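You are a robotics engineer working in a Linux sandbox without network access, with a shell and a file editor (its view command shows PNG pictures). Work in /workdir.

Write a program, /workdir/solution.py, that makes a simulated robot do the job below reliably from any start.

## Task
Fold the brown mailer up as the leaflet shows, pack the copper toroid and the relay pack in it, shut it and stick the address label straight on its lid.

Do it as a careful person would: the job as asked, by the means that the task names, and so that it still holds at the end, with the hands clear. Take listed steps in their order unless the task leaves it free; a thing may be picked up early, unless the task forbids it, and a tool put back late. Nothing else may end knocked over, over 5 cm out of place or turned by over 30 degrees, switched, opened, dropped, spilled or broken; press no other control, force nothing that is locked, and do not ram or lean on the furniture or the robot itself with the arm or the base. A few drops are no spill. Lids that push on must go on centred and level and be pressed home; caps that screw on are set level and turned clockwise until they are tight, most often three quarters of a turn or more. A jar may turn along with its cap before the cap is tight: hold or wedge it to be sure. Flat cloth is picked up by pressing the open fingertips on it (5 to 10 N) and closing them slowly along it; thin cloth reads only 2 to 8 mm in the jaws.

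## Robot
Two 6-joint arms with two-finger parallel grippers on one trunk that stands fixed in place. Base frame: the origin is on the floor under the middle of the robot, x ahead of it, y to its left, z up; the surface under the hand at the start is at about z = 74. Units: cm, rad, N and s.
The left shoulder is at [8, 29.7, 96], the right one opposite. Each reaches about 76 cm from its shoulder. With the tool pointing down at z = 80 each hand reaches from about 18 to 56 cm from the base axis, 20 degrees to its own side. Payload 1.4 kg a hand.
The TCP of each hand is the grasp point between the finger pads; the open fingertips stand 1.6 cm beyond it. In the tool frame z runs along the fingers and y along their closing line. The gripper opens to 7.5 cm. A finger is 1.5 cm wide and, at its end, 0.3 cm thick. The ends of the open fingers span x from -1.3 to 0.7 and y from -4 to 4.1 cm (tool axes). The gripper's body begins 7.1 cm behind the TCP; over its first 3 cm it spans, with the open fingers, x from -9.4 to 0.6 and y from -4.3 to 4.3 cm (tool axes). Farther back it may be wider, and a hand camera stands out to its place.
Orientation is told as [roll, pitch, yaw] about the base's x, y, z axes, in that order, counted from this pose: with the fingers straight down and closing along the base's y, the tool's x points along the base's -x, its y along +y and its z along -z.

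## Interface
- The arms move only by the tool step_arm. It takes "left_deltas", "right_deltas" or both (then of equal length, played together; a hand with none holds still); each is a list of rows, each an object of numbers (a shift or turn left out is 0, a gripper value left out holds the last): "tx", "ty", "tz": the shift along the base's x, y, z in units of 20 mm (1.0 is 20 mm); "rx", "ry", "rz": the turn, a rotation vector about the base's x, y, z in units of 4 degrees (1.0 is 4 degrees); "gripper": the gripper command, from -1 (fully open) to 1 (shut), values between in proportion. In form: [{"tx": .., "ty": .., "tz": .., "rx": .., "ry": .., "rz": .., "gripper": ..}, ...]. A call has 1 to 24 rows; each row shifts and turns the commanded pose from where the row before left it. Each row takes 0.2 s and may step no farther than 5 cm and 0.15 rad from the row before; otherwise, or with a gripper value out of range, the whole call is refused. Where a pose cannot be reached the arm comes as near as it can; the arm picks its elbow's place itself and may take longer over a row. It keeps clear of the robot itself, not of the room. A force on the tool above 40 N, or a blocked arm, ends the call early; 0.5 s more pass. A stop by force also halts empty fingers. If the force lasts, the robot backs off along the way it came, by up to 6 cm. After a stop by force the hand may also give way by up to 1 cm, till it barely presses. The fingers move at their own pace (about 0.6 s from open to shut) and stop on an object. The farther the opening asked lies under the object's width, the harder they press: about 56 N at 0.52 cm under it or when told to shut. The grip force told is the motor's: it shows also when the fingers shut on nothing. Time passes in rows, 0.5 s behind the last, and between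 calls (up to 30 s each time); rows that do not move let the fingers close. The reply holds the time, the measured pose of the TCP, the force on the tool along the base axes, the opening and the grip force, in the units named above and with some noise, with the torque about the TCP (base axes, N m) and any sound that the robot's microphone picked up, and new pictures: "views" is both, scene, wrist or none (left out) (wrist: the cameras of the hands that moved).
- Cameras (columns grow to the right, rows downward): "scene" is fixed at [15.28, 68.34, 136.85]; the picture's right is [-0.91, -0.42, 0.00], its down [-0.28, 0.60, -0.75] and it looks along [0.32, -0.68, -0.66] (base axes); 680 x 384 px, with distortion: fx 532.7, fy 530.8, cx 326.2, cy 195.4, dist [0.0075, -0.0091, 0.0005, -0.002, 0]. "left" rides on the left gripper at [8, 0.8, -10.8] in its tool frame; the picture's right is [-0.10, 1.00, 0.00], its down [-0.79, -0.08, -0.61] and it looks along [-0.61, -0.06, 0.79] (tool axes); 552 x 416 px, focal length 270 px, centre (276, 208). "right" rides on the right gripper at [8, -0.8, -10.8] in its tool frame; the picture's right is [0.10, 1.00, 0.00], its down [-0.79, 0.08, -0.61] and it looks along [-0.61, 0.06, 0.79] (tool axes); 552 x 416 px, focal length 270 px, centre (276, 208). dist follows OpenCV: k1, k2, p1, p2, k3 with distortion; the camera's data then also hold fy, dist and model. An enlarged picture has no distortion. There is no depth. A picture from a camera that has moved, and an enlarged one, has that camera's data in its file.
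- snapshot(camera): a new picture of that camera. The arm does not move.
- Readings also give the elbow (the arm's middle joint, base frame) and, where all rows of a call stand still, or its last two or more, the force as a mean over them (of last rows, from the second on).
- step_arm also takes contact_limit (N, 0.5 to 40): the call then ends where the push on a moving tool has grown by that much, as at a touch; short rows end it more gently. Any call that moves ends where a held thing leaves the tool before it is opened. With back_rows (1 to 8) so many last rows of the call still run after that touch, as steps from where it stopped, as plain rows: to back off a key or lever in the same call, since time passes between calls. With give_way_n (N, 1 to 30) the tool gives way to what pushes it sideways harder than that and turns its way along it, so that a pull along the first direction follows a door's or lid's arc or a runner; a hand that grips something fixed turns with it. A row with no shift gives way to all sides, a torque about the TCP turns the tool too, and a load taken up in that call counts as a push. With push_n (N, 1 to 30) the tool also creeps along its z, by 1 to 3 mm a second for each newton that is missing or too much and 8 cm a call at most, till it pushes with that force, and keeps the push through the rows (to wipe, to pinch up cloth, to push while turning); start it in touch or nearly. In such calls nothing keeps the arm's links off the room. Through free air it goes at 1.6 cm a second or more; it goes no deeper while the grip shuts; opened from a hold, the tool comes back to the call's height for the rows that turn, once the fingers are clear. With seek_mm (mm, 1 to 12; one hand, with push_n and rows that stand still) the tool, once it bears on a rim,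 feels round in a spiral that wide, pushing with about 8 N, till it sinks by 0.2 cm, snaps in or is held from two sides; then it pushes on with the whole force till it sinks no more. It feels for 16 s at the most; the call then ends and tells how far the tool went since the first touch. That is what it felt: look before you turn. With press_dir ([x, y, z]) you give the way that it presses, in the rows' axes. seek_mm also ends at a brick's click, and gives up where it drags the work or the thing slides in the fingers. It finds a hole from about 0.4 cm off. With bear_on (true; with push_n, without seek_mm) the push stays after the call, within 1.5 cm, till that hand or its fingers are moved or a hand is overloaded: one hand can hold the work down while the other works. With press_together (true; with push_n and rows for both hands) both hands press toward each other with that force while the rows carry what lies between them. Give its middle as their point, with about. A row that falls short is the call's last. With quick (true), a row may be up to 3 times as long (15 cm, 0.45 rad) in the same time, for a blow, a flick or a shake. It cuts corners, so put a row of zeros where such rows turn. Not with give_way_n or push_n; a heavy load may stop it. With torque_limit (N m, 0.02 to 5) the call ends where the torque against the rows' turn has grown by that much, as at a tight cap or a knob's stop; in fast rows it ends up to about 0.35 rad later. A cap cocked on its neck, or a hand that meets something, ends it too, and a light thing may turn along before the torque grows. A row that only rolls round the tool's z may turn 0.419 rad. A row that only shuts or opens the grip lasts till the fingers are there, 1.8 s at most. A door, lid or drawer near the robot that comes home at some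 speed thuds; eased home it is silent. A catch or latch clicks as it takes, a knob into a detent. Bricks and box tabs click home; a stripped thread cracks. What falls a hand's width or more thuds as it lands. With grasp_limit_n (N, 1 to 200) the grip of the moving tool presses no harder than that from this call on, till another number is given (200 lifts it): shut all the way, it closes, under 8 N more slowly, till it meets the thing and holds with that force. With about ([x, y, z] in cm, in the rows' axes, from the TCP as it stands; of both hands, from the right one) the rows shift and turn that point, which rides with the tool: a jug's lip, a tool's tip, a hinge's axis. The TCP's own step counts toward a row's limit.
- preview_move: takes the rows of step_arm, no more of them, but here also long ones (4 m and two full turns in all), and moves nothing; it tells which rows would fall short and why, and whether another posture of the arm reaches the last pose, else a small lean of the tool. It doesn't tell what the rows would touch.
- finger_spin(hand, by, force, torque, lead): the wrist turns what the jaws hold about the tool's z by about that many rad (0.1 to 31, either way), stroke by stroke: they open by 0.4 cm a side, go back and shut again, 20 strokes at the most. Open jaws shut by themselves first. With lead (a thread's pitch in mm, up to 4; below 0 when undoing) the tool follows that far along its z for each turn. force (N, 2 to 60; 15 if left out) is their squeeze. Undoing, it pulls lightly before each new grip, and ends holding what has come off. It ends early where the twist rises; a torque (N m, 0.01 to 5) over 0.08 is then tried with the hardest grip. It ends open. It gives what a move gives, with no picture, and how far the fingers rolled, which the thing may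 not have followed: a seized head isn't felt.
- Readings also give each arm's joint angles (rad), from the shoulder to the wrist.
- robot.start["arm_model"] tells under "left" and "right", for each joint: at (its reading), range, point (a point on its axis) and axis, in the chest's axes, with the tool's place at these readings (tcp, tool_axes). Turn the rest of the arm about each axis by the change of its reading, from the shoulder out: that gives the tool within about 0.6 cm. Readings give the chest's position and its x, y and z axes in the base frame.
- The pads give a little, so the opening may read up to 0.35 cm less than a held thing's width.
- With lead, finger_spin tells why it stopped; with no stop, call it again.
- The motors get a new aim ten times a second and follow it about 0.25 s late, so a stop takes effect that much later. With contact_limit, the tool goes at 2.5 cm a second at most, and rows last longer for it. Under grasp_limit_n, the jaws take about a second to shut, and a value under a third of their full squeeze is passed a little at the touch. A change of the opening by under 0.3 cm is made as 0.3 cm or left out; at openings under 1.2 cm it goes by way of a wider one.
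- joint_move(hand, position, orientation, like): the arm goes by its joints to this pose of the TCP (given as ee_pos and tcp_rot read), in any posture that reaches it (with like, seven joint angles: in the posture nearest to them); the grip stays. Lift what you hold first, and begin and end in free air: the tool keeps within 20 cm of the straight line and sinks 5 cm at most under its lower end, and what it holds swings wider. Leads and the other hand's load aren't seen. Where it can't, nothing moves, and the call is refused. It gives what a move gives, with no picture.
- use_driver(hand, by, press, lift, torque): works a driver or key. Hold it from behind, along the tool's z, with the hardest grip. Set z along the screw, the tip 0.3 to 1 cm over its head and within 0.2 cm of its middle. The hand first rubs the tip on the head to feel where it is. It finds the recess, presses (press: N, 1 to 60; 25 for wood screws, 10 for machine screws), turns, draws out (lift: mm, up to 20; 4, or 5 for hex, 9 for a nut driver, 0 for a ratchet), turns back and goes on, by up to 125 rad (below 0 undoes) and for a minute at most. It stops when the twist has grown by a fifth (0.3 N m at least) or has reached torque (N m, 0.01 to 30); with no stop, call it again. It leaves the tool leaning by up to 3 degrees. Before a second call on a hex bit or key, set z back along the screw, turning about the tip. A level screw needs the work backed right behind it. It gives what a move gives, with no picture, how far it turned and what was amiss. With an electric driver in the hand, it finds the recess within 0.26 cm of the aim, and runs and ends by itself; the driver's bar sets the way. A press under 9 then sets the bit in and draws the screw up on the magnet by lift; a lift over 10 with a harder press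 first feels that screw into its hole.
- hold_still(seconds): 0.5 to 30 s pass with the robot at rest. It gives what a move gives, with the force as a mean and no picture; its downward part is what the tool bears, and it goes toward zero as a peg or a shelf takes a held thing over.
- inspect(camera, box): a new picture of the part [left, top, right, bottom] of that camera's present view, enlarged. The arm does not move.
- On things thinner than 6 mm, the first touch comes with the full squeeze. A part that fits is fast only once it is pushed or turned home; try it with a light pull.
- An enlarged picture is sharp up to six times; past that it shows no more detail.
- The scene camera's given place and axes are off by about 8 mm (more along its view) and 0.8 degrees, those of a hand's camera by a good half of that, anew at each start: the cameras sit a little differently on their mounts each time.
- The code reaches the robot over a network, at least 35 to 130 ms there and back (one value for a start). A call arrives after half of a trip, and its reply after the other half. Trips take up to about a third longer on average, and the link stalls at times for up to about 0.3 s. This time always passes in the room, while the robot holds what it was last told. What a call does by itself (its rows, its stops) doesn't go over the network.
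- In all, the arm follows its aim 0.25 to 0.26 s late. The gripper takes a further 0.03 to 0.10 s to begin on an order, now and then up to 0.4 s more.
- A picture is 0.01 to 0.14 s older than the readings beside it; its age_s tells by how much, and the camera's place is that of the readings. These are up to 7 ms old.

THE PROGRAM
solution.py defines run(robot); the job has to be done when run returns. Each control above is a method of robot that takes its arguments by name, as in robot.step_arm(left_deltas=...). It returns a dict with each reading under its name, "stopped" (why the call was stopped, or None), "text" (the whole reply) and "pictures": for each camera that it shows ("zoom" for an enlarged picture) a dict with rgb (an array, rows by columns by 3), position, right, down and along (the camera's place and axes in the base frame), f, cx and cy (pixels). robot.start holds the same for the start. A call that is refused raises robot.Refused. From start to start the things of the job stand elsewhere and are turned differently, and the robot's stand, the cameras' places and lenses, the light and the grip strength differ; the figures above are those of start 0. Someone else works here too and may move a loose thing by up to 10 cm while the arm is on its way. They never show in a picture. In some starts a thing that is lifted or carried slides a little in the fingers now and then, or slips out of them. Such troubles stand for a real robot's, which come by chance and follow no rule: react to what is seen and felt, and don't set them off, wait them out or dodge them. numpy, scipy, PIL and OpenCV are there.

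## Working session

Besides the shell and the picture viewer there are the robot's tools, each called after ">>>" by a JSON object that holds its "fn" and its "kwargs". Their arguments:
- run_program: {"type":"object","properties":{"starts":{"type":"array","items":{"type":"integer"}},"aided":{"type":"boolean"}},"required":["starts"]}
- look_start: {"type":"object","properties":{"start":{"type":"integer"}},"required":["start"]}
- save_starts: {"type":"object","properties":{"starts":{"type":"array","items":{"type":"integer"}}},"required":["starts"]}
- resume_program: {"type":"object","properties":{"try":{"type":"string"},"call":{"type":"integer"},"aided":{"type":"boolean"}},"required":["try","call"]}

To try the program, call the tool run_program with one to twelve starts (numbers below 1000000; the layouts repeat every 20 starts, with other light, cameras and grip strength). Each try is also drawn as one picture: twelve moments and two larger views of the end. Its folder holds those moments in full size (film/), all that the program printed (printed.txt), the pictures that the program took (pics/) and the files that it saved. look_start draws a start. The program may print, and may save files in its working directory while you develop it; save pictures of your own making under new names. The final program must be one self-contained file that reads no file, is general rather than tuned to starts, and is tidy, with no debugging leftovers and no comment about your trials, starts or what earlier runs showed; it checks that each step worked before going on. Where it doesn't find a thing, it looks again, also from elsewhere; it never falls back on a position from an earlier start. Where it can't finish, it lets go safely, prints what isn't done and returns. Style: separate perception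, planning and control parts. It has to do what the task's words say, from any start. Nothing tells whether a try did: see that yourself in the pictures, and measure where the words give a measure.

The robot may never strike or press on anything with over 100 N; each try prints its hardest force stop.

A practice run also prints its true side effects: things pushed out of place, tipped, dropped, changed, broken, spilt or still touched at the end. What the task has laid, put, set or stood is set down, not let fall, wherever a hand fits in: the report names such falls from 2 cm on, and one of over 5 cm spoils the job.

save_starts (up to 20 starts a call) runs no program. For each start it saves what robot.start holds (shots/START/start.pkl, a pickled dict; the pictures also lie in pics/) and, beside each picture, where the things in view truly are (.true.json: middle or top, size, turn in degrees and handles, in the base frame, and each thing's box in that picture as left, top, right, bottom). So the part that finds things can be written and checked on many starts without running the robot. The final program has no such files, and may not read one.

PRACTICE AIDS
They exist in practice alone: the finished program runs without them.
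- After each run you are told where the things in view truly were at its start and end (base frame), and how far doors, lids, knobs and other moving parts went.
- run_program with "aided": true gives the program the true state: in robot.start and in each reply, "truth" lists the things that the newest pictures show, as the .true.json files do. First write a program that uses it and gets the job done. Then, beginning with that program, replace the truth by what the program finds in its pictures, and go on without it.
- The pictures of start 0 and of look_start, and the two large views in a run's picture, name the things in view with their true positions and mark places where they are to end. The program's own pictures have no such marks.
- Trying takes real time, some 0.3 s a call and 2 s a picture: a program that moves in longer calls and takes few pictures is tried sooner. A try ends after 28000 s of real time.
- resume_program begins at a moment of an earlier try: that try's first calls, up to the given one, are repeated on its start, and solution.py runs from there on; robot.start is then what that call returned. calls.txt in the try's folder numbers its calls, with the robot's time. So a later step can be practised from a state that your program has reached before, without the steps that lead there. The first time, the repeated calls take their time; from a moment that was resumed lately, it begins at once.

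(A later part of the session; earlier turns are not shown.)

```bash
cd /workdir; wc -l src/*; cat exp/p2.py; cat exp/live.py
```

```text
   179 src/00_head.py
    91 src/10_mailer.py
   198 src/20_belief.py
   203 src/21_survey.py
   212 src/22_tracking.py
   141 src/30_reach.py
    95 src/32_routes.py
   217 src/35_strokes.py
   334 src/36_pushes.py
   151 src/37_places.py
   169 src/38_things.py
   219 src/40_control.py
   195 src/45_watching.py
   353 src/50_folding.py
   144 src/55_things.py
   188 src/60_job.py
  3089 total
START=int(os.getcwd().split('start')[-1])
if START%2: Pinch.PACE=rad(4.5)
FROM[:]=['119_start34',514]
PEEK|={'wedged','kept','pressed','laid','left','hovering'}
BOTH|={'wedged','kept'}
Job.MOST_TRIES=3
import pickle,time,os,traceback
np.set_printoptions(precision=2,suppress=True,linewidth=200)
AL=lambda n:n.replace(' wall top',' top').replace(' lid wing',' wing').replace(' wall','').replace(' flap','')
AB=lambda n:''.join(w[0] for w in n.replace('wing','g').split()) if ' ' in n else n
FR=lambda f:None if f is None else np.r_[f[:2,3],deg(yaw_of(f))].round(1)
T0=time.time()
import builtins
def print(*a,**k):
    with open("out.txt","a") as f: builtins.print(*a,file=f)
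class Spy:
    def __init__(s,robot,n=0): s.r=robot; s.n=n; s.start=robot.start; s.Refused=robot.Refused; s.truth={}; s.fresh={}; s.t=0; s.eat(robot.start)
    def eat(s,r):
        s.fresh.update({t['name'].replace('brown mailer ',''):t for t in (r.get('truth') or [])}); s.truth.update(s.fresh); s.t=r.get('time',s.t)
    def __getattr__(s,name):
        def f(**k):
            s.n+=1; r=getattr(s.r,name)(**k)
            if name not in('snapshot','inspect'): s.fresh={}
            s.eat(r)
            if 'left_ee_pos' in r and name!='snapshot':
                open('log.txt','a').write('%d %.1f %s '%(s.n,r['time'],''.join(h[0]+str(len(k[h+'_deltas'])) for h in HANDS if h+'_deltas' in k) or name)+' | '.join('%s w%.2f f%s'%(r[h+'_ee_pos'],r[h+'_grip_width'],r[h+'_wrist_force']) for h in HANDS)+'\n')
            for l in r['text'].split('\n'):
                if name not in('inspect','snapshot') and l.strip() and not l.startswith(('time','left_','right_','chest','truth','picture','stops so far','left joints','right joints')): print('   [%d] %s'%(s.n,l[:110]))
            return r
        return f
def overlay(belief,p,name,polys=()):
    im=cv2.cvtColor(p.rgb,cv2.COLOR_RGB2BGR).copy(); poses=Model(belief.box,belief.angles).poses
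    for c in [apply(t,c[3]) for t,c in zip(poses,PANELS.values())]+list(polys):
        cv2.polylines(im,[np.clip(p.project(c)*16,-1e5,1e5).astype('i4')],True,(0,255,0),1,cv2.LINE_AA,4)
    cv2.imwrite(name+'.jpg',im)
def compare(w,tag):
    fr=w.rig.robot.fresh; T={AL(n):t['now'] for n,t in fr.items() if 'now' in t}; m=fr.get('brown mailer'); A=w.belief.angles; b=FR(w.belief.box)
    s='  %s[%d] box %s'%(tag,w.rig.robot.n,b)
    if m: s+=' err %s%s'%(np.r_[b[:2]-m['centre'][:2],(b[2]-m['yaw']+180)%360-180].round(1),' TILT %s'%m['tilt'] if m['tilt'] else '')
    if T: s+=' '+' '.join('%s=%d/%d%s'%(AB(n),T[n],deg(A[n]),'!!'*int(abs(T[n]-deg(A[n]))>5)) for n in HINGES if n in T and (abs(T[n]-deg(A[n]))>2.5 or (tag=='obs' and abs(T[n])>3 and n not in w.locked)))
    else: s+=' '+' '.join('%s=%d'%(AB(n),deg(A[n])) for n in HINGES if tag=='obs' and abs(A[n])>.05 and n not in w.locked)
    print(s,flush=True)
def keep(w,pics,before,tag,**more):
    n=w.rig.robot.n
    pickle.dump(dict(pics=[{k:v for k,v in p.__dict__.items() if k not in('smooth','warmth','colours')} for p in pics],mean=before.mean,cov=before.cov,truth=dict(w.rig.robot.fresh),**more),open('k%03d_%s.pkl'%(n,tag),'wb'))
    for p in pics: overlay(w.belief,p,'s%03d_%s_%s'%(n,tag,p.source))
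def hook(cls,name):
    def deco(f):
        old=getattr(cls,name); setattr(cls,name,lambda s,*a,**k:f(old,s,*a,**k))
    return deco
PICS=[]; PEEK=set()
@hook(Rig,'picture')
def _(old,s,*a):
    p=old(s,*a); PICS.append(p); return p
@hook(Watcher,'look')
def _(old,s,*hands):
    PICS.clear(); b=s.belief.copy()
    try: old(s,*hands)
    finally: compare(s,'look'); keep(s,PICS,b,'look')
@hook(Watcher,'observe')
def _(old,s,hinges=()):
    PICS.clear(); b=s.belief.copy(); old(s,hinges); compare(s,'obs'); keep(s,PICS,b,'obs',hinges=hinges,locked=set(s.locked))
@hook(Watcher,'survey')
def _(old,s):
    PICS.clear()
    try: old(s)
    finally: keep(s,PICS,s.belief,'survey')
    compare(s,'survey'); print('   edge',s.table.edge,'label',FR(s.label),[(i.name,FR(f)) for i,f in s.places.items()])
@hook(Watcher,'sight_item')
def _(old,s,item,hand):
    PICS.clear(); r=old(s,item,hand); t=s.rig.robot.fresh.get(item.name,{}); print('  item',item.name,r,FR(s.places[item]),t.get('centre'),t.get('yaw')); keep(s,PICS,s.belief,'item'); return r
@hook(Watcher,'contents')
def _(old,s):
    PICS.clear(); r=old(s); fr=s.rig.robot.fresh; print('  contents',[i.name for i in r],[(apply(inv(s.belief.box),fr[i.name]['centre']),fr[i.name]['tilt']) for i in ITEMS if i.name in fr]); keep(s,PICS,s.belief,'contents'); return r
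@hook(Watcher,'sight_label')
def _(old,s,hand,frame,ranging=False):
    PICS.clear(); r=old(s,hand,frame,ranging); t=s.rig.robot.fresh.get('address label',{})
    print('  label',hand,None if r is None else np.r_[r[:3,3],deg(yaw_of(r))],t.get('centre'),t.get('yaw'),t.get('tilt')); keep(s,PICS,s.belief,'label',frame=frame)
    for p in PICS: overlay(s.belief,p,'s%03d_label_%s'%(s.rig.robot.n,p.source),[apply(frame if r is None else r,LABEL_HALF*np.array([[1,1,0],[1,-1,0],[-1,-1,0],[-1,1,0]]))])
    return r
def snap(w,tag):
    p=w.close_up('scene',apply(w.belief.box,np.array([(u,v,z) for u in(-16,16) for v in(-9,12) for z in(0,12)])))
    if p is not None: cv2.imwrite('s%03d_%s.jpg'%(w.rig.robot.n,tag.replace(' ','_')),p.rgb[...,::-1])
    return ' '.join('%s=%d'%(AB(AL(n)),t['now']) for n,t in w.rig.robot.fresh.items() if 'now' in t and abs(t['now'])>3 and AL(n) not in w.locked)
BOTH=set()
def note(s,tag,hand,**v):
    if tag in BOTH:
        PICS.clear(); ps=[s.rig.picture(h) for h in HANDS]; keep(s.watcher,ps,s.belief,tag,hand=hand)
    a=s.arms[hand]; B=inv(s.belief.box); r=s.rig.reply
    print('     %s[%d] %s tip %s w %.2f f %s'%(tag,s.rig.robot.n,hand[0],apply(B@a.tool,FINGERTIP).round(1),a.opening,r[hand+'_wrist_force']),' '.join('%s %s'%(k,np.round(x,1)) for k,x in v.items()),snap(s.watcher,tag) if tag in PEEK else '',flush=True)
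Bench.note=note
@hook(Bench,'back_off')
def _(old,s):
    print('     trouble:',snap(s.watcher,'trouble'),[l.name for l in traceback.extract_tb(__import__('sys').exc_info()[2])][1:]); old(s)
@hook(Job,'move')
def _(old,s,goal):
    print('  move',FR(s.belief.box),'->',FR(goal)); old(s,goal)
def save(job,name):
    rig,w=job.rig,job.watcher
    pickle.dump(dict(n=rig.robot.n,start={k:v for k,v in rig.robot.start.items()},mean=job.belief.mean,cov=job.belief.cov,reply={k:v for k,v in rig.reply.items() if k!='pictures'},
      arms={h:{k:v for k,v in a.__dict__.items() if k not in('belief','kinematics')} for h,a in rig.arms.items()},table=w.table.__dict__,places={i.name:f for i,f in w.places.items()},label=w.label,locked=w.locked,
      job={k:v for k,v in job.__dict__.items() if k not in('rig','belief','room','watcher','bench','handling')}),open(name,'wb'))
def restore(robot,path):
    st=pickle.load(open(path,'rb')); spy=Spy(robot,st['n']); spy.start=st['start']; job=Job(spy); w=job.watcher
    job.belief.mean,job.belief.cov=st['mean'],st['cov']; job.rig.reply=st['reply']; job.__dict__.update(st['job'])
    for h,a in job.rig.arms.items(): a.__dict__.update(st['arms'][h])
    tb=Table.__new__(Table); tb.__dict__.update(st['table']); job.room.things['table']=tb; w.note_label(st['label']); w.locked=st['locked']
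    for i in ITEMS:
        if i.name in st['places']: w.note_item(i,st['places'][i.name])
    return job
STOP=[]
@hook(Job,'next_task')
def _(old,s):
    t=old(s); save(s,'cp%03d.pkl'%s.rig.robot.n); print('TASK',t and t[0],'call',s.rig.robot.n,'t %.0f'%s.rig.robot.t,'real %.0f cpu %.0f'%(time.time()-T0,time.process_time()),flush=True)
    return None if t and t[0] in STOP else t
real_run=run
FROM=[None]
def run(robot):
    try:
        if robot.start['time']>1: resume(robot,*FROM)
        else: real_run(Spy(robot))
    except Exception: print('CRASH',traceback.format_exc()[-1500:])
def resume(robot,tr,n,retry=True):
    job=restore(robot,'/workdir/runs/%s/cp%03d.pkl'%(tr,n))
    try: job.work(); print('DONE')
    except Trouble as t: print('Not done:',t); job.bench.back_off()
    job.rig.travel(**{h:rest_pose(h) for h in HANDS})
```

```bash
cd /workdir; cat src/40_control.py
```

```text
# ---------------------------------------------------------------- control

JOINT_SLACK = rad([0.06, 0.07, 0.08, 0.15, 0.15, 0.4])
JOINT_FRICTION = rad([0.42, 0.45, 0.5, 0.88, 1.0, 0.9])  # how far each joint trails its command without a load
LOAD_FRICTION = vec(0.15, 0.16, 0.165, 0.06, 0.1, 0.1)  # the share of its load that adds to that
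SAG = 0.04  # the share of the arm's weight that the motors leave uncarried
JOINT_DELAY = vec(0, 0, 0, 0.9, 0.9, 0.8)  # rows by which the wrist follows later than the arm


class Arm:
    """One arm: turns true tool poses into commands, with its errors and friction allowed for."""

    def __init__(self, start, hand, belief):
        self.hand, self.belief = hand, belief
        self.kinematics = Kinematics(start, hand)
        self.drive, self.trim, self.lead = np.zeros((3, 6))
        self.width, self.lost = OPEN, False
        self.read(start)
        self.command = self.reading
        self.aim = self.q
        self.mount = inv(self.reading) @ Picture(start["pictures"][hand], hand).read

    def read(self, reply):
        self.reading = read_pose(reply, self.hand)
        self.q = self.kinematics.solve(self.reading, self.kinematics.angles(reply))[0]
        self.opening = reply[self.hand + "_grip_width"]

    def forget_command(self):
        self.command, self.aim = self.reading, self.q

    def basis(self, q):
        return error_basis(self.kinematics, q, self.drive)

    def true_pose(self, q):
        return twisted(self.kinematics.chain(q)[0], self.belief.arm_error(self.hand, self.basis(q)))

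    @property
    def tool(self):
        return self.true_pose(self.q)

    @property
    def goal(self):
        return self.true_pose(self.aim)

    @property
    def miss(self):
        """How far the fingertips are from their aim."""
        tips = [[0, s * self.width / 2, TIP] for s in (-1, 1)]
        read, aimed = (apply(self.kinematics.chain(q)[0], tips) for q in (self.q, self.aim))
        return np.linalg.norm(read - aimed, axis=1).max()

    def joints_for(self, target, seed):
        """Joint readings at which the tool is truly at the target, and the miss in cm."""
        q = seed
        for _ in range(2):
            error = self.belief.arm_error(self.hand, self.basis(q))
            q, miss = self.kinematics.solve(twisted(target, -error), q)
        return q, miss

    def correct(self):
        """Sets the leads so that the next row takes out what is left of the last move's error."""
        error = self.aim - self.q
        off = np.abs(error) > JOINT_SLACK
        onward = off & (error * self.drive > 0)
        self.trim = np.where(onward, np.clip(self.trim + 0.9 * error, -rad(1.5), rad(1.5)),
                             np.where(off, 0, self.trim))
        self.drive = np.where(off, np.sign(error), self.drive)

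    def course(self, path):
        """The joint angles from the present aim through a list of steps."""
        angles = [self.aim]
        for step in path:
            q, miss = self.joints_for(step.target, angles[-1])
            if miss > 0.3:
                raise Trouble(f"out of the {self.hand} arm's reach")
            angles.append(q)
        return angles

    def rows(self, path, angles):
        """The commands for a list of steps and their course, and one more in which the wrist comes to rest."""
        moves = np.diff(angles + angles[-1:] * 2, axis=0)
        ahead = JOINT_DELAY * (moves[:-1] + moves[1:]) / 2
        ahead[0] += JOINT_DELAY * moves[0] / 2
        rows = []
        for step, q, extra in zip(path + path[-1:], angles[1:] + angles[-1:], ahead):
            self.width = self.width if step.width is None else step.width
            rows.append(self.row(q, step.force, step.at, extra))
        return rows

    def row(self, q, force=None, at=None, ahead=0.0):
        """The next command on the way to these joint angles, while pushing with a force."""
        lead = np.zeros(6) if force is None else self.kinematics.lead(q, force, at)
        drive = np.clip(self.drive + (q - self.aim + 0.2 * (lead - self.lead)) / rad(0.05), -1, 1)
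        self.trim = np.where(drive * self.drive > 0, self.trim, 0) * np.exp(-np.abs(q - self.aim) / rad(15))
        self.drive, self.aim, self.lead = drive, q, lead
        weight = -100 * gravity_torques(*self.kinematics.chain(q)) / self.kinematics.STIFFNESS
        friction = JOINT_FRICTION + LOAD_FRICTION * np.abs(weight + lead)
        q = q + 0.92 * drive * friction + SAG * weight + self.trim + lead + ahead
        target = self.kinematics.chain(np.clip(q, *(self.kinematics.limits + [0.004, -0.004]).T))[0]
        distance, angle = gap(self.command, target)
        target = blend(self.command, target, min(1.0, 4.9 / max(distance, 1e-9), 0.148 / max(angle, 1e-9)))
        shift = (target[:3, 3] - self.command[:3, 3]) / 2
        turn = deg(rotvec(target[:3, :3] @ self.command[:3, :3].T)) / 4
        self.command = target
        row = dict(zip(("tx", "ty", "tz", "rx", "ry", "rz"), map(float, np.r_[shift, turn])))
        row["gripper"] = float(np.clip(1 - 2 * self.width / OPEN, -1, 1))
        return row


class Rig:
    """The robot: both arms and the cameras."""

    def __init__(self, robot):
        self.robot, self.belief = robot, Belief()
        self.arms = {hand: Arm(robot.start, hand, self.belief) for hand in HANDS}
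        self.room = Room({hand: arm.kinematics for hand, arm in self.arms.items()}, self.belief)
        self.reply, self.clicks = robot.start, 0

    def send(self, rows, **options):
        """One call; returns the number of rows that were played."""
        self.reply = self.robot.step_arm(**{hand + "_deltas": r for hand, r in rows.items()}, **options)
        for arm in self.arms.values():
            arm.read(self.reply)
        self.clicks += "click" in str(self.reply.get("heard"))
        stop = self.reply["stopped"]
        for hand in rows if stop else ():
            self.arms[hand].forget_command()
        if "out of reach" in self.reply["text"]:
            for hand in rows:
                self.arms[hand].lost = True
            raise Trouble("a move fell short")
        if not stop:
            return len(next(iter(rows.values())))
        if "left the tool" not in stop:
            raise Trouble("a hand was stopped")
        row = re.search(r"row (\d+)", stop)
        return int(row[1]) if row else 1

    def play(self, paths, **options):
        """Plays lists of steps, one for each hand, together."""
        first, count = 0, max(map(len, paths.values()))
        while first < count:
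            part = range(first, min(first + 23, count))
            steps = {hand: [path[min(i, len(path) - 1)] for i in part] for hand, path in paths.items()}
            courses = {hand: self.arms[hand].course(path) for hand, path in steps.items()}
            played = self.send({hand: self.arms[hand].rows(steps[hand], courses[hand]) for hand in paths}, **options)
            first += min(played, len(part)) if not self.reply["stopped"] else max(1, min(played, len(part)) - 1)

    def grip(self, hand, width, limit=200):
        """Moves only the fingers, with a limit to their force, and waits for them."""
        self.arms[hand].width = width
        self.send({hand: [{"gripper": 1 - 2 * width / OPEN}] * 2}, grasp_limit_n=limit)

    def reset_command(self, hand):
        """In free air: has the robot take the hand's present pose for its command."""
        self.reply = self.robot.joint_move(hand=hand, position=self.reply[hand + "_ee_pos"], orientation=self.reply[hand + "_tcp_rot"],
                                           like=self.reply[hand + "_joint angles"])
        self.arms[hand].forget_command()
        self.arms[hand].read(self.reply)
        self.arms[hand].lost = False

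    def line(self, start, end, speed=2.5, **step):
        distance, angle = gap(start, end)
        count = max(1, math.ceil(max(distance / speed, angle / min(0.1, speed * 0.06))))
        return [Step(blend(start, end, (i + 1) / count), **step) for i in range(count)]

    def go(self, speed=2.5, width=None, force=None, rest=0, **targets):
        """Straight moves of one or both hands."""
        self.play({hand: self.line(self.arms[hand].goal, target, speed, width=width, force=force)
                   + [Step(target, width, force)] * rest for hand, target in targets.items()})

    def follow(self, route, widths):
        """Moves through a list of joint angles for each hand, at the greatest allowed pace; the fingers move on the way."""
        stages = [stage for start, end in zip(route, route[1:]) for stage in sweep(self.room, start, end, 3.5, 0.11)]
        moved = [hand for hand in HANDS if hand in widths or any(np.any(way[hand] != route[0][hand]) for way in route)]
        if moved:
            self.play({hand: [Step(stage[hand], widths.get(hand) if index >= len(stages) // 3 else None)
                              for index, stage in enumerate(stages)] for hand in moved})

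    def rise(self, hand, height):
        now = {other: self.room.postures(other, arm.goal).q for other, arm in self.arms.items()}
        self.follow([now, {**now, hand: lifted(self.room, hand, self.arms[hand].goal, height)}], {})

    def travel(self, widths=None, **targets):
        """Takes one or both hands through free air to these poses."""
        for hand in targets:
            if self.arms[hand].lost:
                self.reset_command(hand)
        card = apply(self.belief.box, mailer_points(self.belief.angles))
        jaws = {hand: (arm.width, (widths or {}).get(hand, arm.width)) for hand, arm in self.arms.items()}
        if any(self.room.postures(hand, tool).margin < 0 for hand, tool in targets.items()):
            raise Trouble("a place is out of reach")
        route = plan_route(self.room, {hand: arm.goal for hand, arm in self.arms.items()}, targets, jaws, card)
        self.follow(route, widths or {})

    def settle(self, *hands, within=0.08, tries=4):
        """In free air: corrects the hands until their fingertips are where they were sent."""
        for _ in range(tries):
            arms = [self.arms[hand] for hand in hands if self.arms[hand].miss > within]
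            if not arms:
                break
            for arm in arms:
                arm.correct()
            self.send({arm.hand: [arm.row(arm.aim) for _ in range(2)] for arm in arms})

    def wrap_picture(self, data, source):
        picture = Picture(data, source)
        if source != "scene":
            arm = self.arms[source]
            picture.tool, picture.basis, picture.mount = arm.reading, arm.basis(arm.q), arm.mount
            picture.opening = arm.opening
        self.belief.place_camera(picture)
        return picture

    def picture(self, source, box=None):
        if box is None:
            return self.wrap_picture(self.robot.snapshot(camera=source)["pictures"][source], source)
        reply = self.robot.inspect(camera=source, box=[int(v) for v in box])
        return self.wrap_picture(reply["pictures"]["zoom"], source)
```

```bash
cd /workdir; cat src/55_things.py src/60_job.py
```

```text
# ---------------------------------------------------------------- control: the items and the label


class Handling:
    """Moves the items, and brings the label from its feeder to the lid."""

    ITEM_GRIP = 20  # N

    def __init__(self, bench):
        self.bench, self.rig, self.watcher = bench, bench.rig, bench.watcher
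        self.belief, self.room, self.arms = bench.belief, bench.room, bench.arms

    def reach_item(self, item, planner):
        """Brings a hand over an item, wherever it is by then; returns the plan for its transfer."""
        for _ in range(4):
            planned = self.watcher.places[item]
            plan = planner(planned)
            if plan is None:
                raise Trouble(f"no room to move the {item.name}")
            self.rig.travel({plan.hand: OPEN}, **{plan.hand: plan.approach, OTHER[plan.hand]: rest_pose(OTHER[plan.hand])})
            self.rig.settle(plan.hand, within=0.25, tries=2)
            if not self.watcher.sight_item(item, plan.hand):
                self.watcher.search_item(item)
                continue
            frame = min((self.watcher.places[item] @ level(0, 0, turn, 0) for turn in (0, math.pi)), key=lambda f: gap(f, planned)[1])
            if gap(frame, planned)[0] < 1.5 and gap(frame, planned)[1] < rad(12):
                plan.aim(frame)
                if self.room.body_leeway(plan.hand, self.room.commanded(plan.hand, [Step(plan.taking, OPEN)])).min() > 0.4:
                    return plan
        raise Trouble(f"the {item.name} did not stay where it was seen")

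    def holds(self, plan):
        return self.arms[plan.hand].opening > min(plan.width, 4.2) - 1.2

    def transfer(self, item, planner, into_box):
        """Picks an item up and sets it down as a planner tells."""
        plan = self.reach_item(item, planner)
        hand, box = plan.hand, self.belief.box
        self.rig.go(speed=1.6, **{hand: plan.taking @ pose(-2.8 * Z)})
        self.rig.settle(hand, within=0.25, tries=2)
        self.rig.go(speed=0.8, **{hand: raised(plan.taking, 0.1)})
        if (self.arms[hand].tool - plan.taking)[2, 3] > 1.1:
            raise Trouble(f"a finger came down on the {item.name}")
        self.rig.settle(hand, within=0.15, tries=3)
        self.rig.grip(hand, 0, self.ITEM_GRIP)
        plan.taken(self.arms[hand].tool)
        self.bench.note("taken", hand)
        try:
            if abs(self.arms[hand].opening - plan.width) > 0.8:
                raise Trouble(f"the fingers missed the {item.name}")
            self.carry(plan, [raised(plan.taking, 1)] + plan.way)
            if into_box:
                self.watcher.look(hand)
                plan.target = self.belief.box @ inv(box) @ plan.target
            self.carry(plan, [plan.above(plan.height)] * 2)
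            self.rig.settle(hand, within=0.15, tries=2)
            self.carry(plan, [plan.above(z) for z in np.r_[np.arange(plan.height - 1.2, 1.5, -1.2), 1.2, 0.9]])
            self.rig.settle(hand, within=0.2, tries=2)
            self.carry(plan, [plan.above(z) for z in (0.5, 0.2, -0.1)])
        except Trouble:
            self.put_down(plan)
            self.watcher.search_item(item)
            raise
        self.bench.note("set down", hand)
        self.let_item_go(plan, plan.above(0))
        self.watcher.note_item(item, plan.result)

    def carry(self, plan, tools):
        self.rig.play({plan.hand: [Step(tool) for tool in tools]})
        if not self.holds(plan):
            raise Trouble(f"the {plan.item.name} slipped from the fingers")

    def put_down(self, plan):
        """Ends a transfer early: lowers what the hand still holds until it rests, and lets go."""
        tool = self.arms[plan.hand].goal
        if self.holds(plan):
            lowest = raised(tool, plan.taking[2, 3] - tool[2, 3])
            with contextlib.suppress(Trouble):
                self.rig.play({plan.hand: self.rig.line(tool, lowest, 1)}, contact_limit=12)
        self.let_item_go(plan, self.arms[plan.hand].goal)

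    def let_item_go(self, plan, tool):
        self.rig.grip(plan.hand, min(plan.width + plan.PLAY, OPEN))
        self.rig.play({plan.hand: [Step(tool @ pose(-Z * back)) for back in np.r_[0.4, np.arange(1, plan.height + 2, 1.5)]]})

    def peel(self, plan):
        """Takes the label off its feeder."""
        hand, arm = plan.hand, self.arms[plan.hand]
        self.rig.travel({hand: plan.OPENING}, **{hand: self.watcher.label @ plan.viewing})
        self.rig.settle(hand, within=0.15, tries=2)
        self.belief.hand_moved(hand)
        label = self.watcher.sight_label(hand, self.watcher.label, ranging=True)
        if label is None or gap(label, self.watcher.label)[0] > 2:
            raise Trouble("the label is not where it was")
        self.bench.note("label", hand, label=np.r_[label[:3, 3], deg(yaw_of(label))])
        self.rig.go(speed=1.2, **{hand: label @ plan.approach})
        self.rig.settle(hand, within=0.08)
        self.rig.go(speed=0.6, **{hand: label @ plan.grip})
        self.rig.settle(hand, within=0.08, tries=3)
        self.bench.play(label, **{hand: [Step(plan.grip, 0)] * 5})
        self.bench.note("pinched", hand)
        for way in (1, -1, 1):
            self.bench.play(label, **{hand: [Step(tool) for tool in plan.loosening(way)]})
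            lag = np.linalg.norm(apply(arm.goal, FINGERTIP) - apply(arm.tool, FINGERTIP))
            self.bench.note("loosened", hand, lag=lag)
            if lag < 0.45:
                break
        self.bench.play(label, **{hand: [Step(tool) for tool in plan.lifting]})
        self.bench.note("lifted", hand)

    def lay(self, plan):
        """Lays the label that a hand holds on the lid, and draws that hand out while the other presses it on."""
        hand, holder, arm = plan.hand, OTHER[plan.hand], self.arms[plan.hand]
        place = lambda: self.belief.box @ LABEL_PLACE
        self.rig.travel(**{hand: place() @ raised(plan.grip, 6), holder: self.watcher.over_lid(holder)})
        self.watcher.look(holder)
        self.rig.go(speed=1.2, **{hand: place() @ raised(plan.grip, 1.6)})
        self.rig.settle(hand, within=0.1)
        seen = self.watcher.sight_label(holder, raised(place(), 1.6))
        if seen is None:
            raise Trouble("the fingers did not get the label")
        frame = pose(-1.6 * Z) @ raised(place(), 1.6) @ inv(seen) @ raised(place(), 1.6)
        self.bench.note("hovering", hand, off=np.r_[(inv(place()) @ seen)[:3, 3], deg(yaw_of(inv(place()) @ seen))])
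        self.rig.go(speed=0.5, **{hand: frame @ raised(plan.grip, 1.6)})
        self.rig.settle(hand, within=0.08)
        self.rig.go(speed=0.3, rest=1, **{hand: frame @ plan.laying})
        self.bench.note("laid", hand)
        self.rig.travel({holder: 0}, **{holder: self.belief.box @ plan.hold.approach})
        self.rig.settle(holder, within=0.15, tries=2)
        self.bench.play(self.belief.box, **{holder: plan.hold.taking()})
        self.bench.holding[holder] = (self.belief.box, plan.hold)
        self.bench.play(frame, **{hand: [Step(plan.laying, 0.5)] + [Step(plan.leaving[0], 1.0)] * 3 + [Step(tool, 1.0) for tool in plan.leaving]})
        self.bench.note("left", hand)
        self.bench.release(holder)
        self.belief.nudged(0.4, 2)

    def smooth(self, label):
        """Presses the label on at its corners and sides."""
        box = self.belief.box
        for hand, side in SIDES.items():
            spots = [apply(inv(box) @ label, vec(side * u, v, 0))[:2] for u, v in ((0.9, -1.9), (3.2, -1.9), (3.2, 1.8), (0.9, 0.6))]
            for index, (_, hold) in enumerate(filter(None, [lid_press(self.room, box, spot, 9, [hand]) for spot in spots])):
                self.rig.travel({hand: 0}, **{hand: box @ hold.approach, **({} if index else {OTHER[hand]: rest_pose(OTHER[hand])})})
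                self.bench.play(box, **{hand: hold.taking() + hold.leaving()})
# ---------------------------------------------------------------- the job


class Job:
    """Decides from the state of things what is to be done next."""

    MOST_TRIES = 6

    def __init__(self, robot):
        self.rig = Rig(robot)
        self.belief, self.room = self.rig.belief, self.rig.room
        self.watcher = Watcher(self.rig)
        self.bench = Bench(self.rig, self.watcher)
        self.handling = Handling(self.bench)
        self.tries, self.done, self.parked, self.home = collections.Counter(), set(), set(), BEST_PLACE

    def angle(self, name):
        return deg(self.belief.angles[name])

    def short(self, name, wanted, enough):
        """Whether a panel needs more folding; after some tries a smaller angle will do."""
        return self.angle(name) < (wanted if self.tries[name] < 3 else enough)

    def next_task(self):
        """The next task's name, what does it, and the hinges that it may move; None when all is done."""
        open_sides = [side for side in ("right", "left") if side + " outer" not in self.watcher.locked]
        if "calibration" not in self.done:
            return "calibration", self.calibrate, []
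        if "clearing" not in self.done:
            return "clearing", self.clear_the_way, []
        if len(open_sides) == 2 and self.short("front", 62, 55):
            return "front", self.fold_front, ["front"]
        if len(open_sides) == 2 and ("back" not in self.done or self.angle("back") < 50):
            return "back", self.fold_back, ["back", "lid"]
        for side, end in [(side, "back") for side in open_sides] + [(side, "front") for side in open_sides[::-1]]:
            name = f"{side} {end} ear"
            if self.short(name, 82, 77):
                return name, functools.partial(self.fold_ear, side, end), [end, name]
        if open_sides and self.angle("back") < (81 if self.tries["uprighting"] < 2 else 0):
            return "uprighting", self.upright_back, ["back"]
        for side in open_sides:
            return side + " roll", functools.partial(self.roll, side), family(side + " outer") + ["back"]
        for item in ITEMS:
            if item.name not in self.done:
                return item.name, functools.partial(self.pack, item), []
        if self.angle("lid") < 40:
            for side in ("right", "left"):
                if self.short(side + " wing", 82, 79):
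                    return side + " wing", functools.partial(self.fold_wing, side), ["lid", side + " wing"]
            if self.short("tuck", 50, 42):
                return "tuck", self.fold_tuck, ["lid", "tuck"]
        if self.angle("lid") < 66:
            return "lid", self.shut, ["lid", "tuck"]
        if self.short("lid", 86, 78):
            return "lid", self.press_lid, ["lid"]
        if "label" not in self.done:
            return "label", self.stick_label, ["lid"]
        return None

    def work(self):
        """Carries out one task after the other, and looks after each what it has achieved."""
        while (task := self.next_task()) is not None:
            name, action, hinges = task
            self.tries[name] += 1
            if self.tries[name] > self.MOST_TRIES + 4 * (name in ("front", "back")):
                raise Trouble(f"{name}: it did not work out in several tries")
            try:
                action()
                self.bench.release(*HANDS)
            except Trouble as trouble:
                print(f"{name}: {trouble}")
                self.bench.back_off()
            self.watcher.observe(hinges)

    def prepare(self, planner):
        """A planner's plan for the mailer where it lies; first moves it if there is none, or if it lies awkwardly."""
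        goal = None
        for moves in range(10):
            box = self.belief.box
            plan, cost = planner(box), awkwardness(box, self.home)
            if plan is not None and (cost < 4 or moves > 4):
                return plan
            goal = best_frame(self.room, self.home, self.belief.angles, planner) if goal is None else goal
            if plan is not None and (goal is None or cost < awkwardness(goal, self.home) + 4):
                return planner(box)
            if goal is None:
                break
            self.move(goal)
        raise Trouble("there is no room for the hands")

    def stroke(self, ways, name):
        """The first of some ways to work on a panel that there is room for, once the mailer lies well."""
        return self.prepare(lambda frame: fitting(self.room, frame, ways(self.belief.angles), self.belief.angles, name))

    def move(self, goal):
        box, angles = self.belief.box, self.belief.angles
        if self.angle("front") < 55 or self.angle("lid") > 80:
            self.bench.slide(Slide(self.room, plan_slide(self.room, box, goal, angles), angles))
        else:
            self.bench.carry(plan_carry(self.room, box, goal, angles))
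            self.bench.release(*HANDS)
        self.watcher.observe(["front"] if self.angle("front") > 5 else [])

    def calibrate(self):
        self.watcher.calibrate()
        self.done.add("calibration")

    def clear_the_way(self):
        """Chooses where the mailer is to be folded, and moves an item that is in the way or hard to reach from there."""
        self.home, covered, in_the_way = plan_layout(self.room, self.belief.box, self.watcher.places)
        for item in in_the_way:
            planner = functools.partial(plan_parking, self.room, item, kept_clear=covered)
            if item.name not in self.parked and planner(self.watcher.places[item]) is not None:
                self.handling.transfer(item, planner, False)
                return self.parked.add(item.name)
        self.done.add("clearing")

    def fold_front(self):
        fold, *pinch = self.stroke(front_wall_raisings, "front").chosen
        self.bench.pinch(*pinch) if pinch else self.bench.fold_over(fold)

    def fold_back(self):
        wall = self.angle("back")
        if wall < 14:
            self.bench.raise_back_wall(*self.stroke(back_wall_raisings, "back").chosen)
        elif wall < 58:
            self.bench.push(self.stroke(lambda angles: back_wall_pushes(angles, wall, 132), "back"))
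        else:
            self.bench.push(self.stroke(wall_creases, "back"), 20)
            self.done.add("back")

    def fold_ear(self, side, end):
        if end == "back":
            self.bench.push(self.stroke(functools.partial(back_ear_pushes, side), side + " back ear"), 2)
        else:
            self.bench.swing(self.stroke(functools.partial(front_ear_swings, side), side + " front ear"), 2)

    def upright_back(self):
        self.bench.push(self.stroke(back_wall_uprightings, "back"), 10)

    def roll(self, side):
        self.bench.roll(self.stroke(functools.partial(roll_pushes, side), side + " outer"))

    def pack(self, item):
        planner = lambda place, box: plan_packing(self.room, item, place, box, self.belief.angles)
        if item not in self.watcher.places:
            self.watcher.search_item(item)
        self.prepare(lambda box: planner(self.watcher.places[item], box))
        self.handling.transfer(item, lambda place: planner(place, self.belief.box), True)
        self.watcher.forget_item(item)
        inside = self.watcher.contents()
        self.done = self.done - {other.name for other in ITEMS} | {other.name for other in inside}

    def fold_wing(self, side):
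        self.bench.swing(self.stroke(functools.partial(wing_swings, side), side + " wing"), 25)

    def fold_tuck(self):
        self.bench.swing(self.stroke(tuck_swings, "tuck"), 25)

    def shut(self):
        self.bench.shut(self.stroke(shuttings, "tuck"))

    def press_lid(self):
        self.bench.press_lid(*self.prepare(lambda box: lid_press(self.room, box, (0, -2), 13)))

    def stick_label(self):
        self.watcher.find_label_again()
        takers = [peel for peel in peels() if peel.can_take(self.room, self.watcher.label)]
        plan = self.prepare(lambda box: next((peel for peel in takers if peel.can_lay(self.room, box, self.belief.angles)), None))
        self.handling.peel(plan)
        self.handling.lay(plan)
        label = self.watcher.label_on_lid()
        self.done.add("label")
        self.handling.smooth(label)


def run(robot):
    job = Job(robot)
    try:
        job.watcher.find_mounts()
        job.watcher.survey()
        job.work()
        print("The mailer is folded, packed, shut and labelled.")
    except Trouble as trouble:
        print(f"Not done: {trouble}")
        job.bench.back_off()
    with contextlib.suppress(Trouble):
        job.rig.travel(**{hand: rest_pose(hand) for hand in HANDS})
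```

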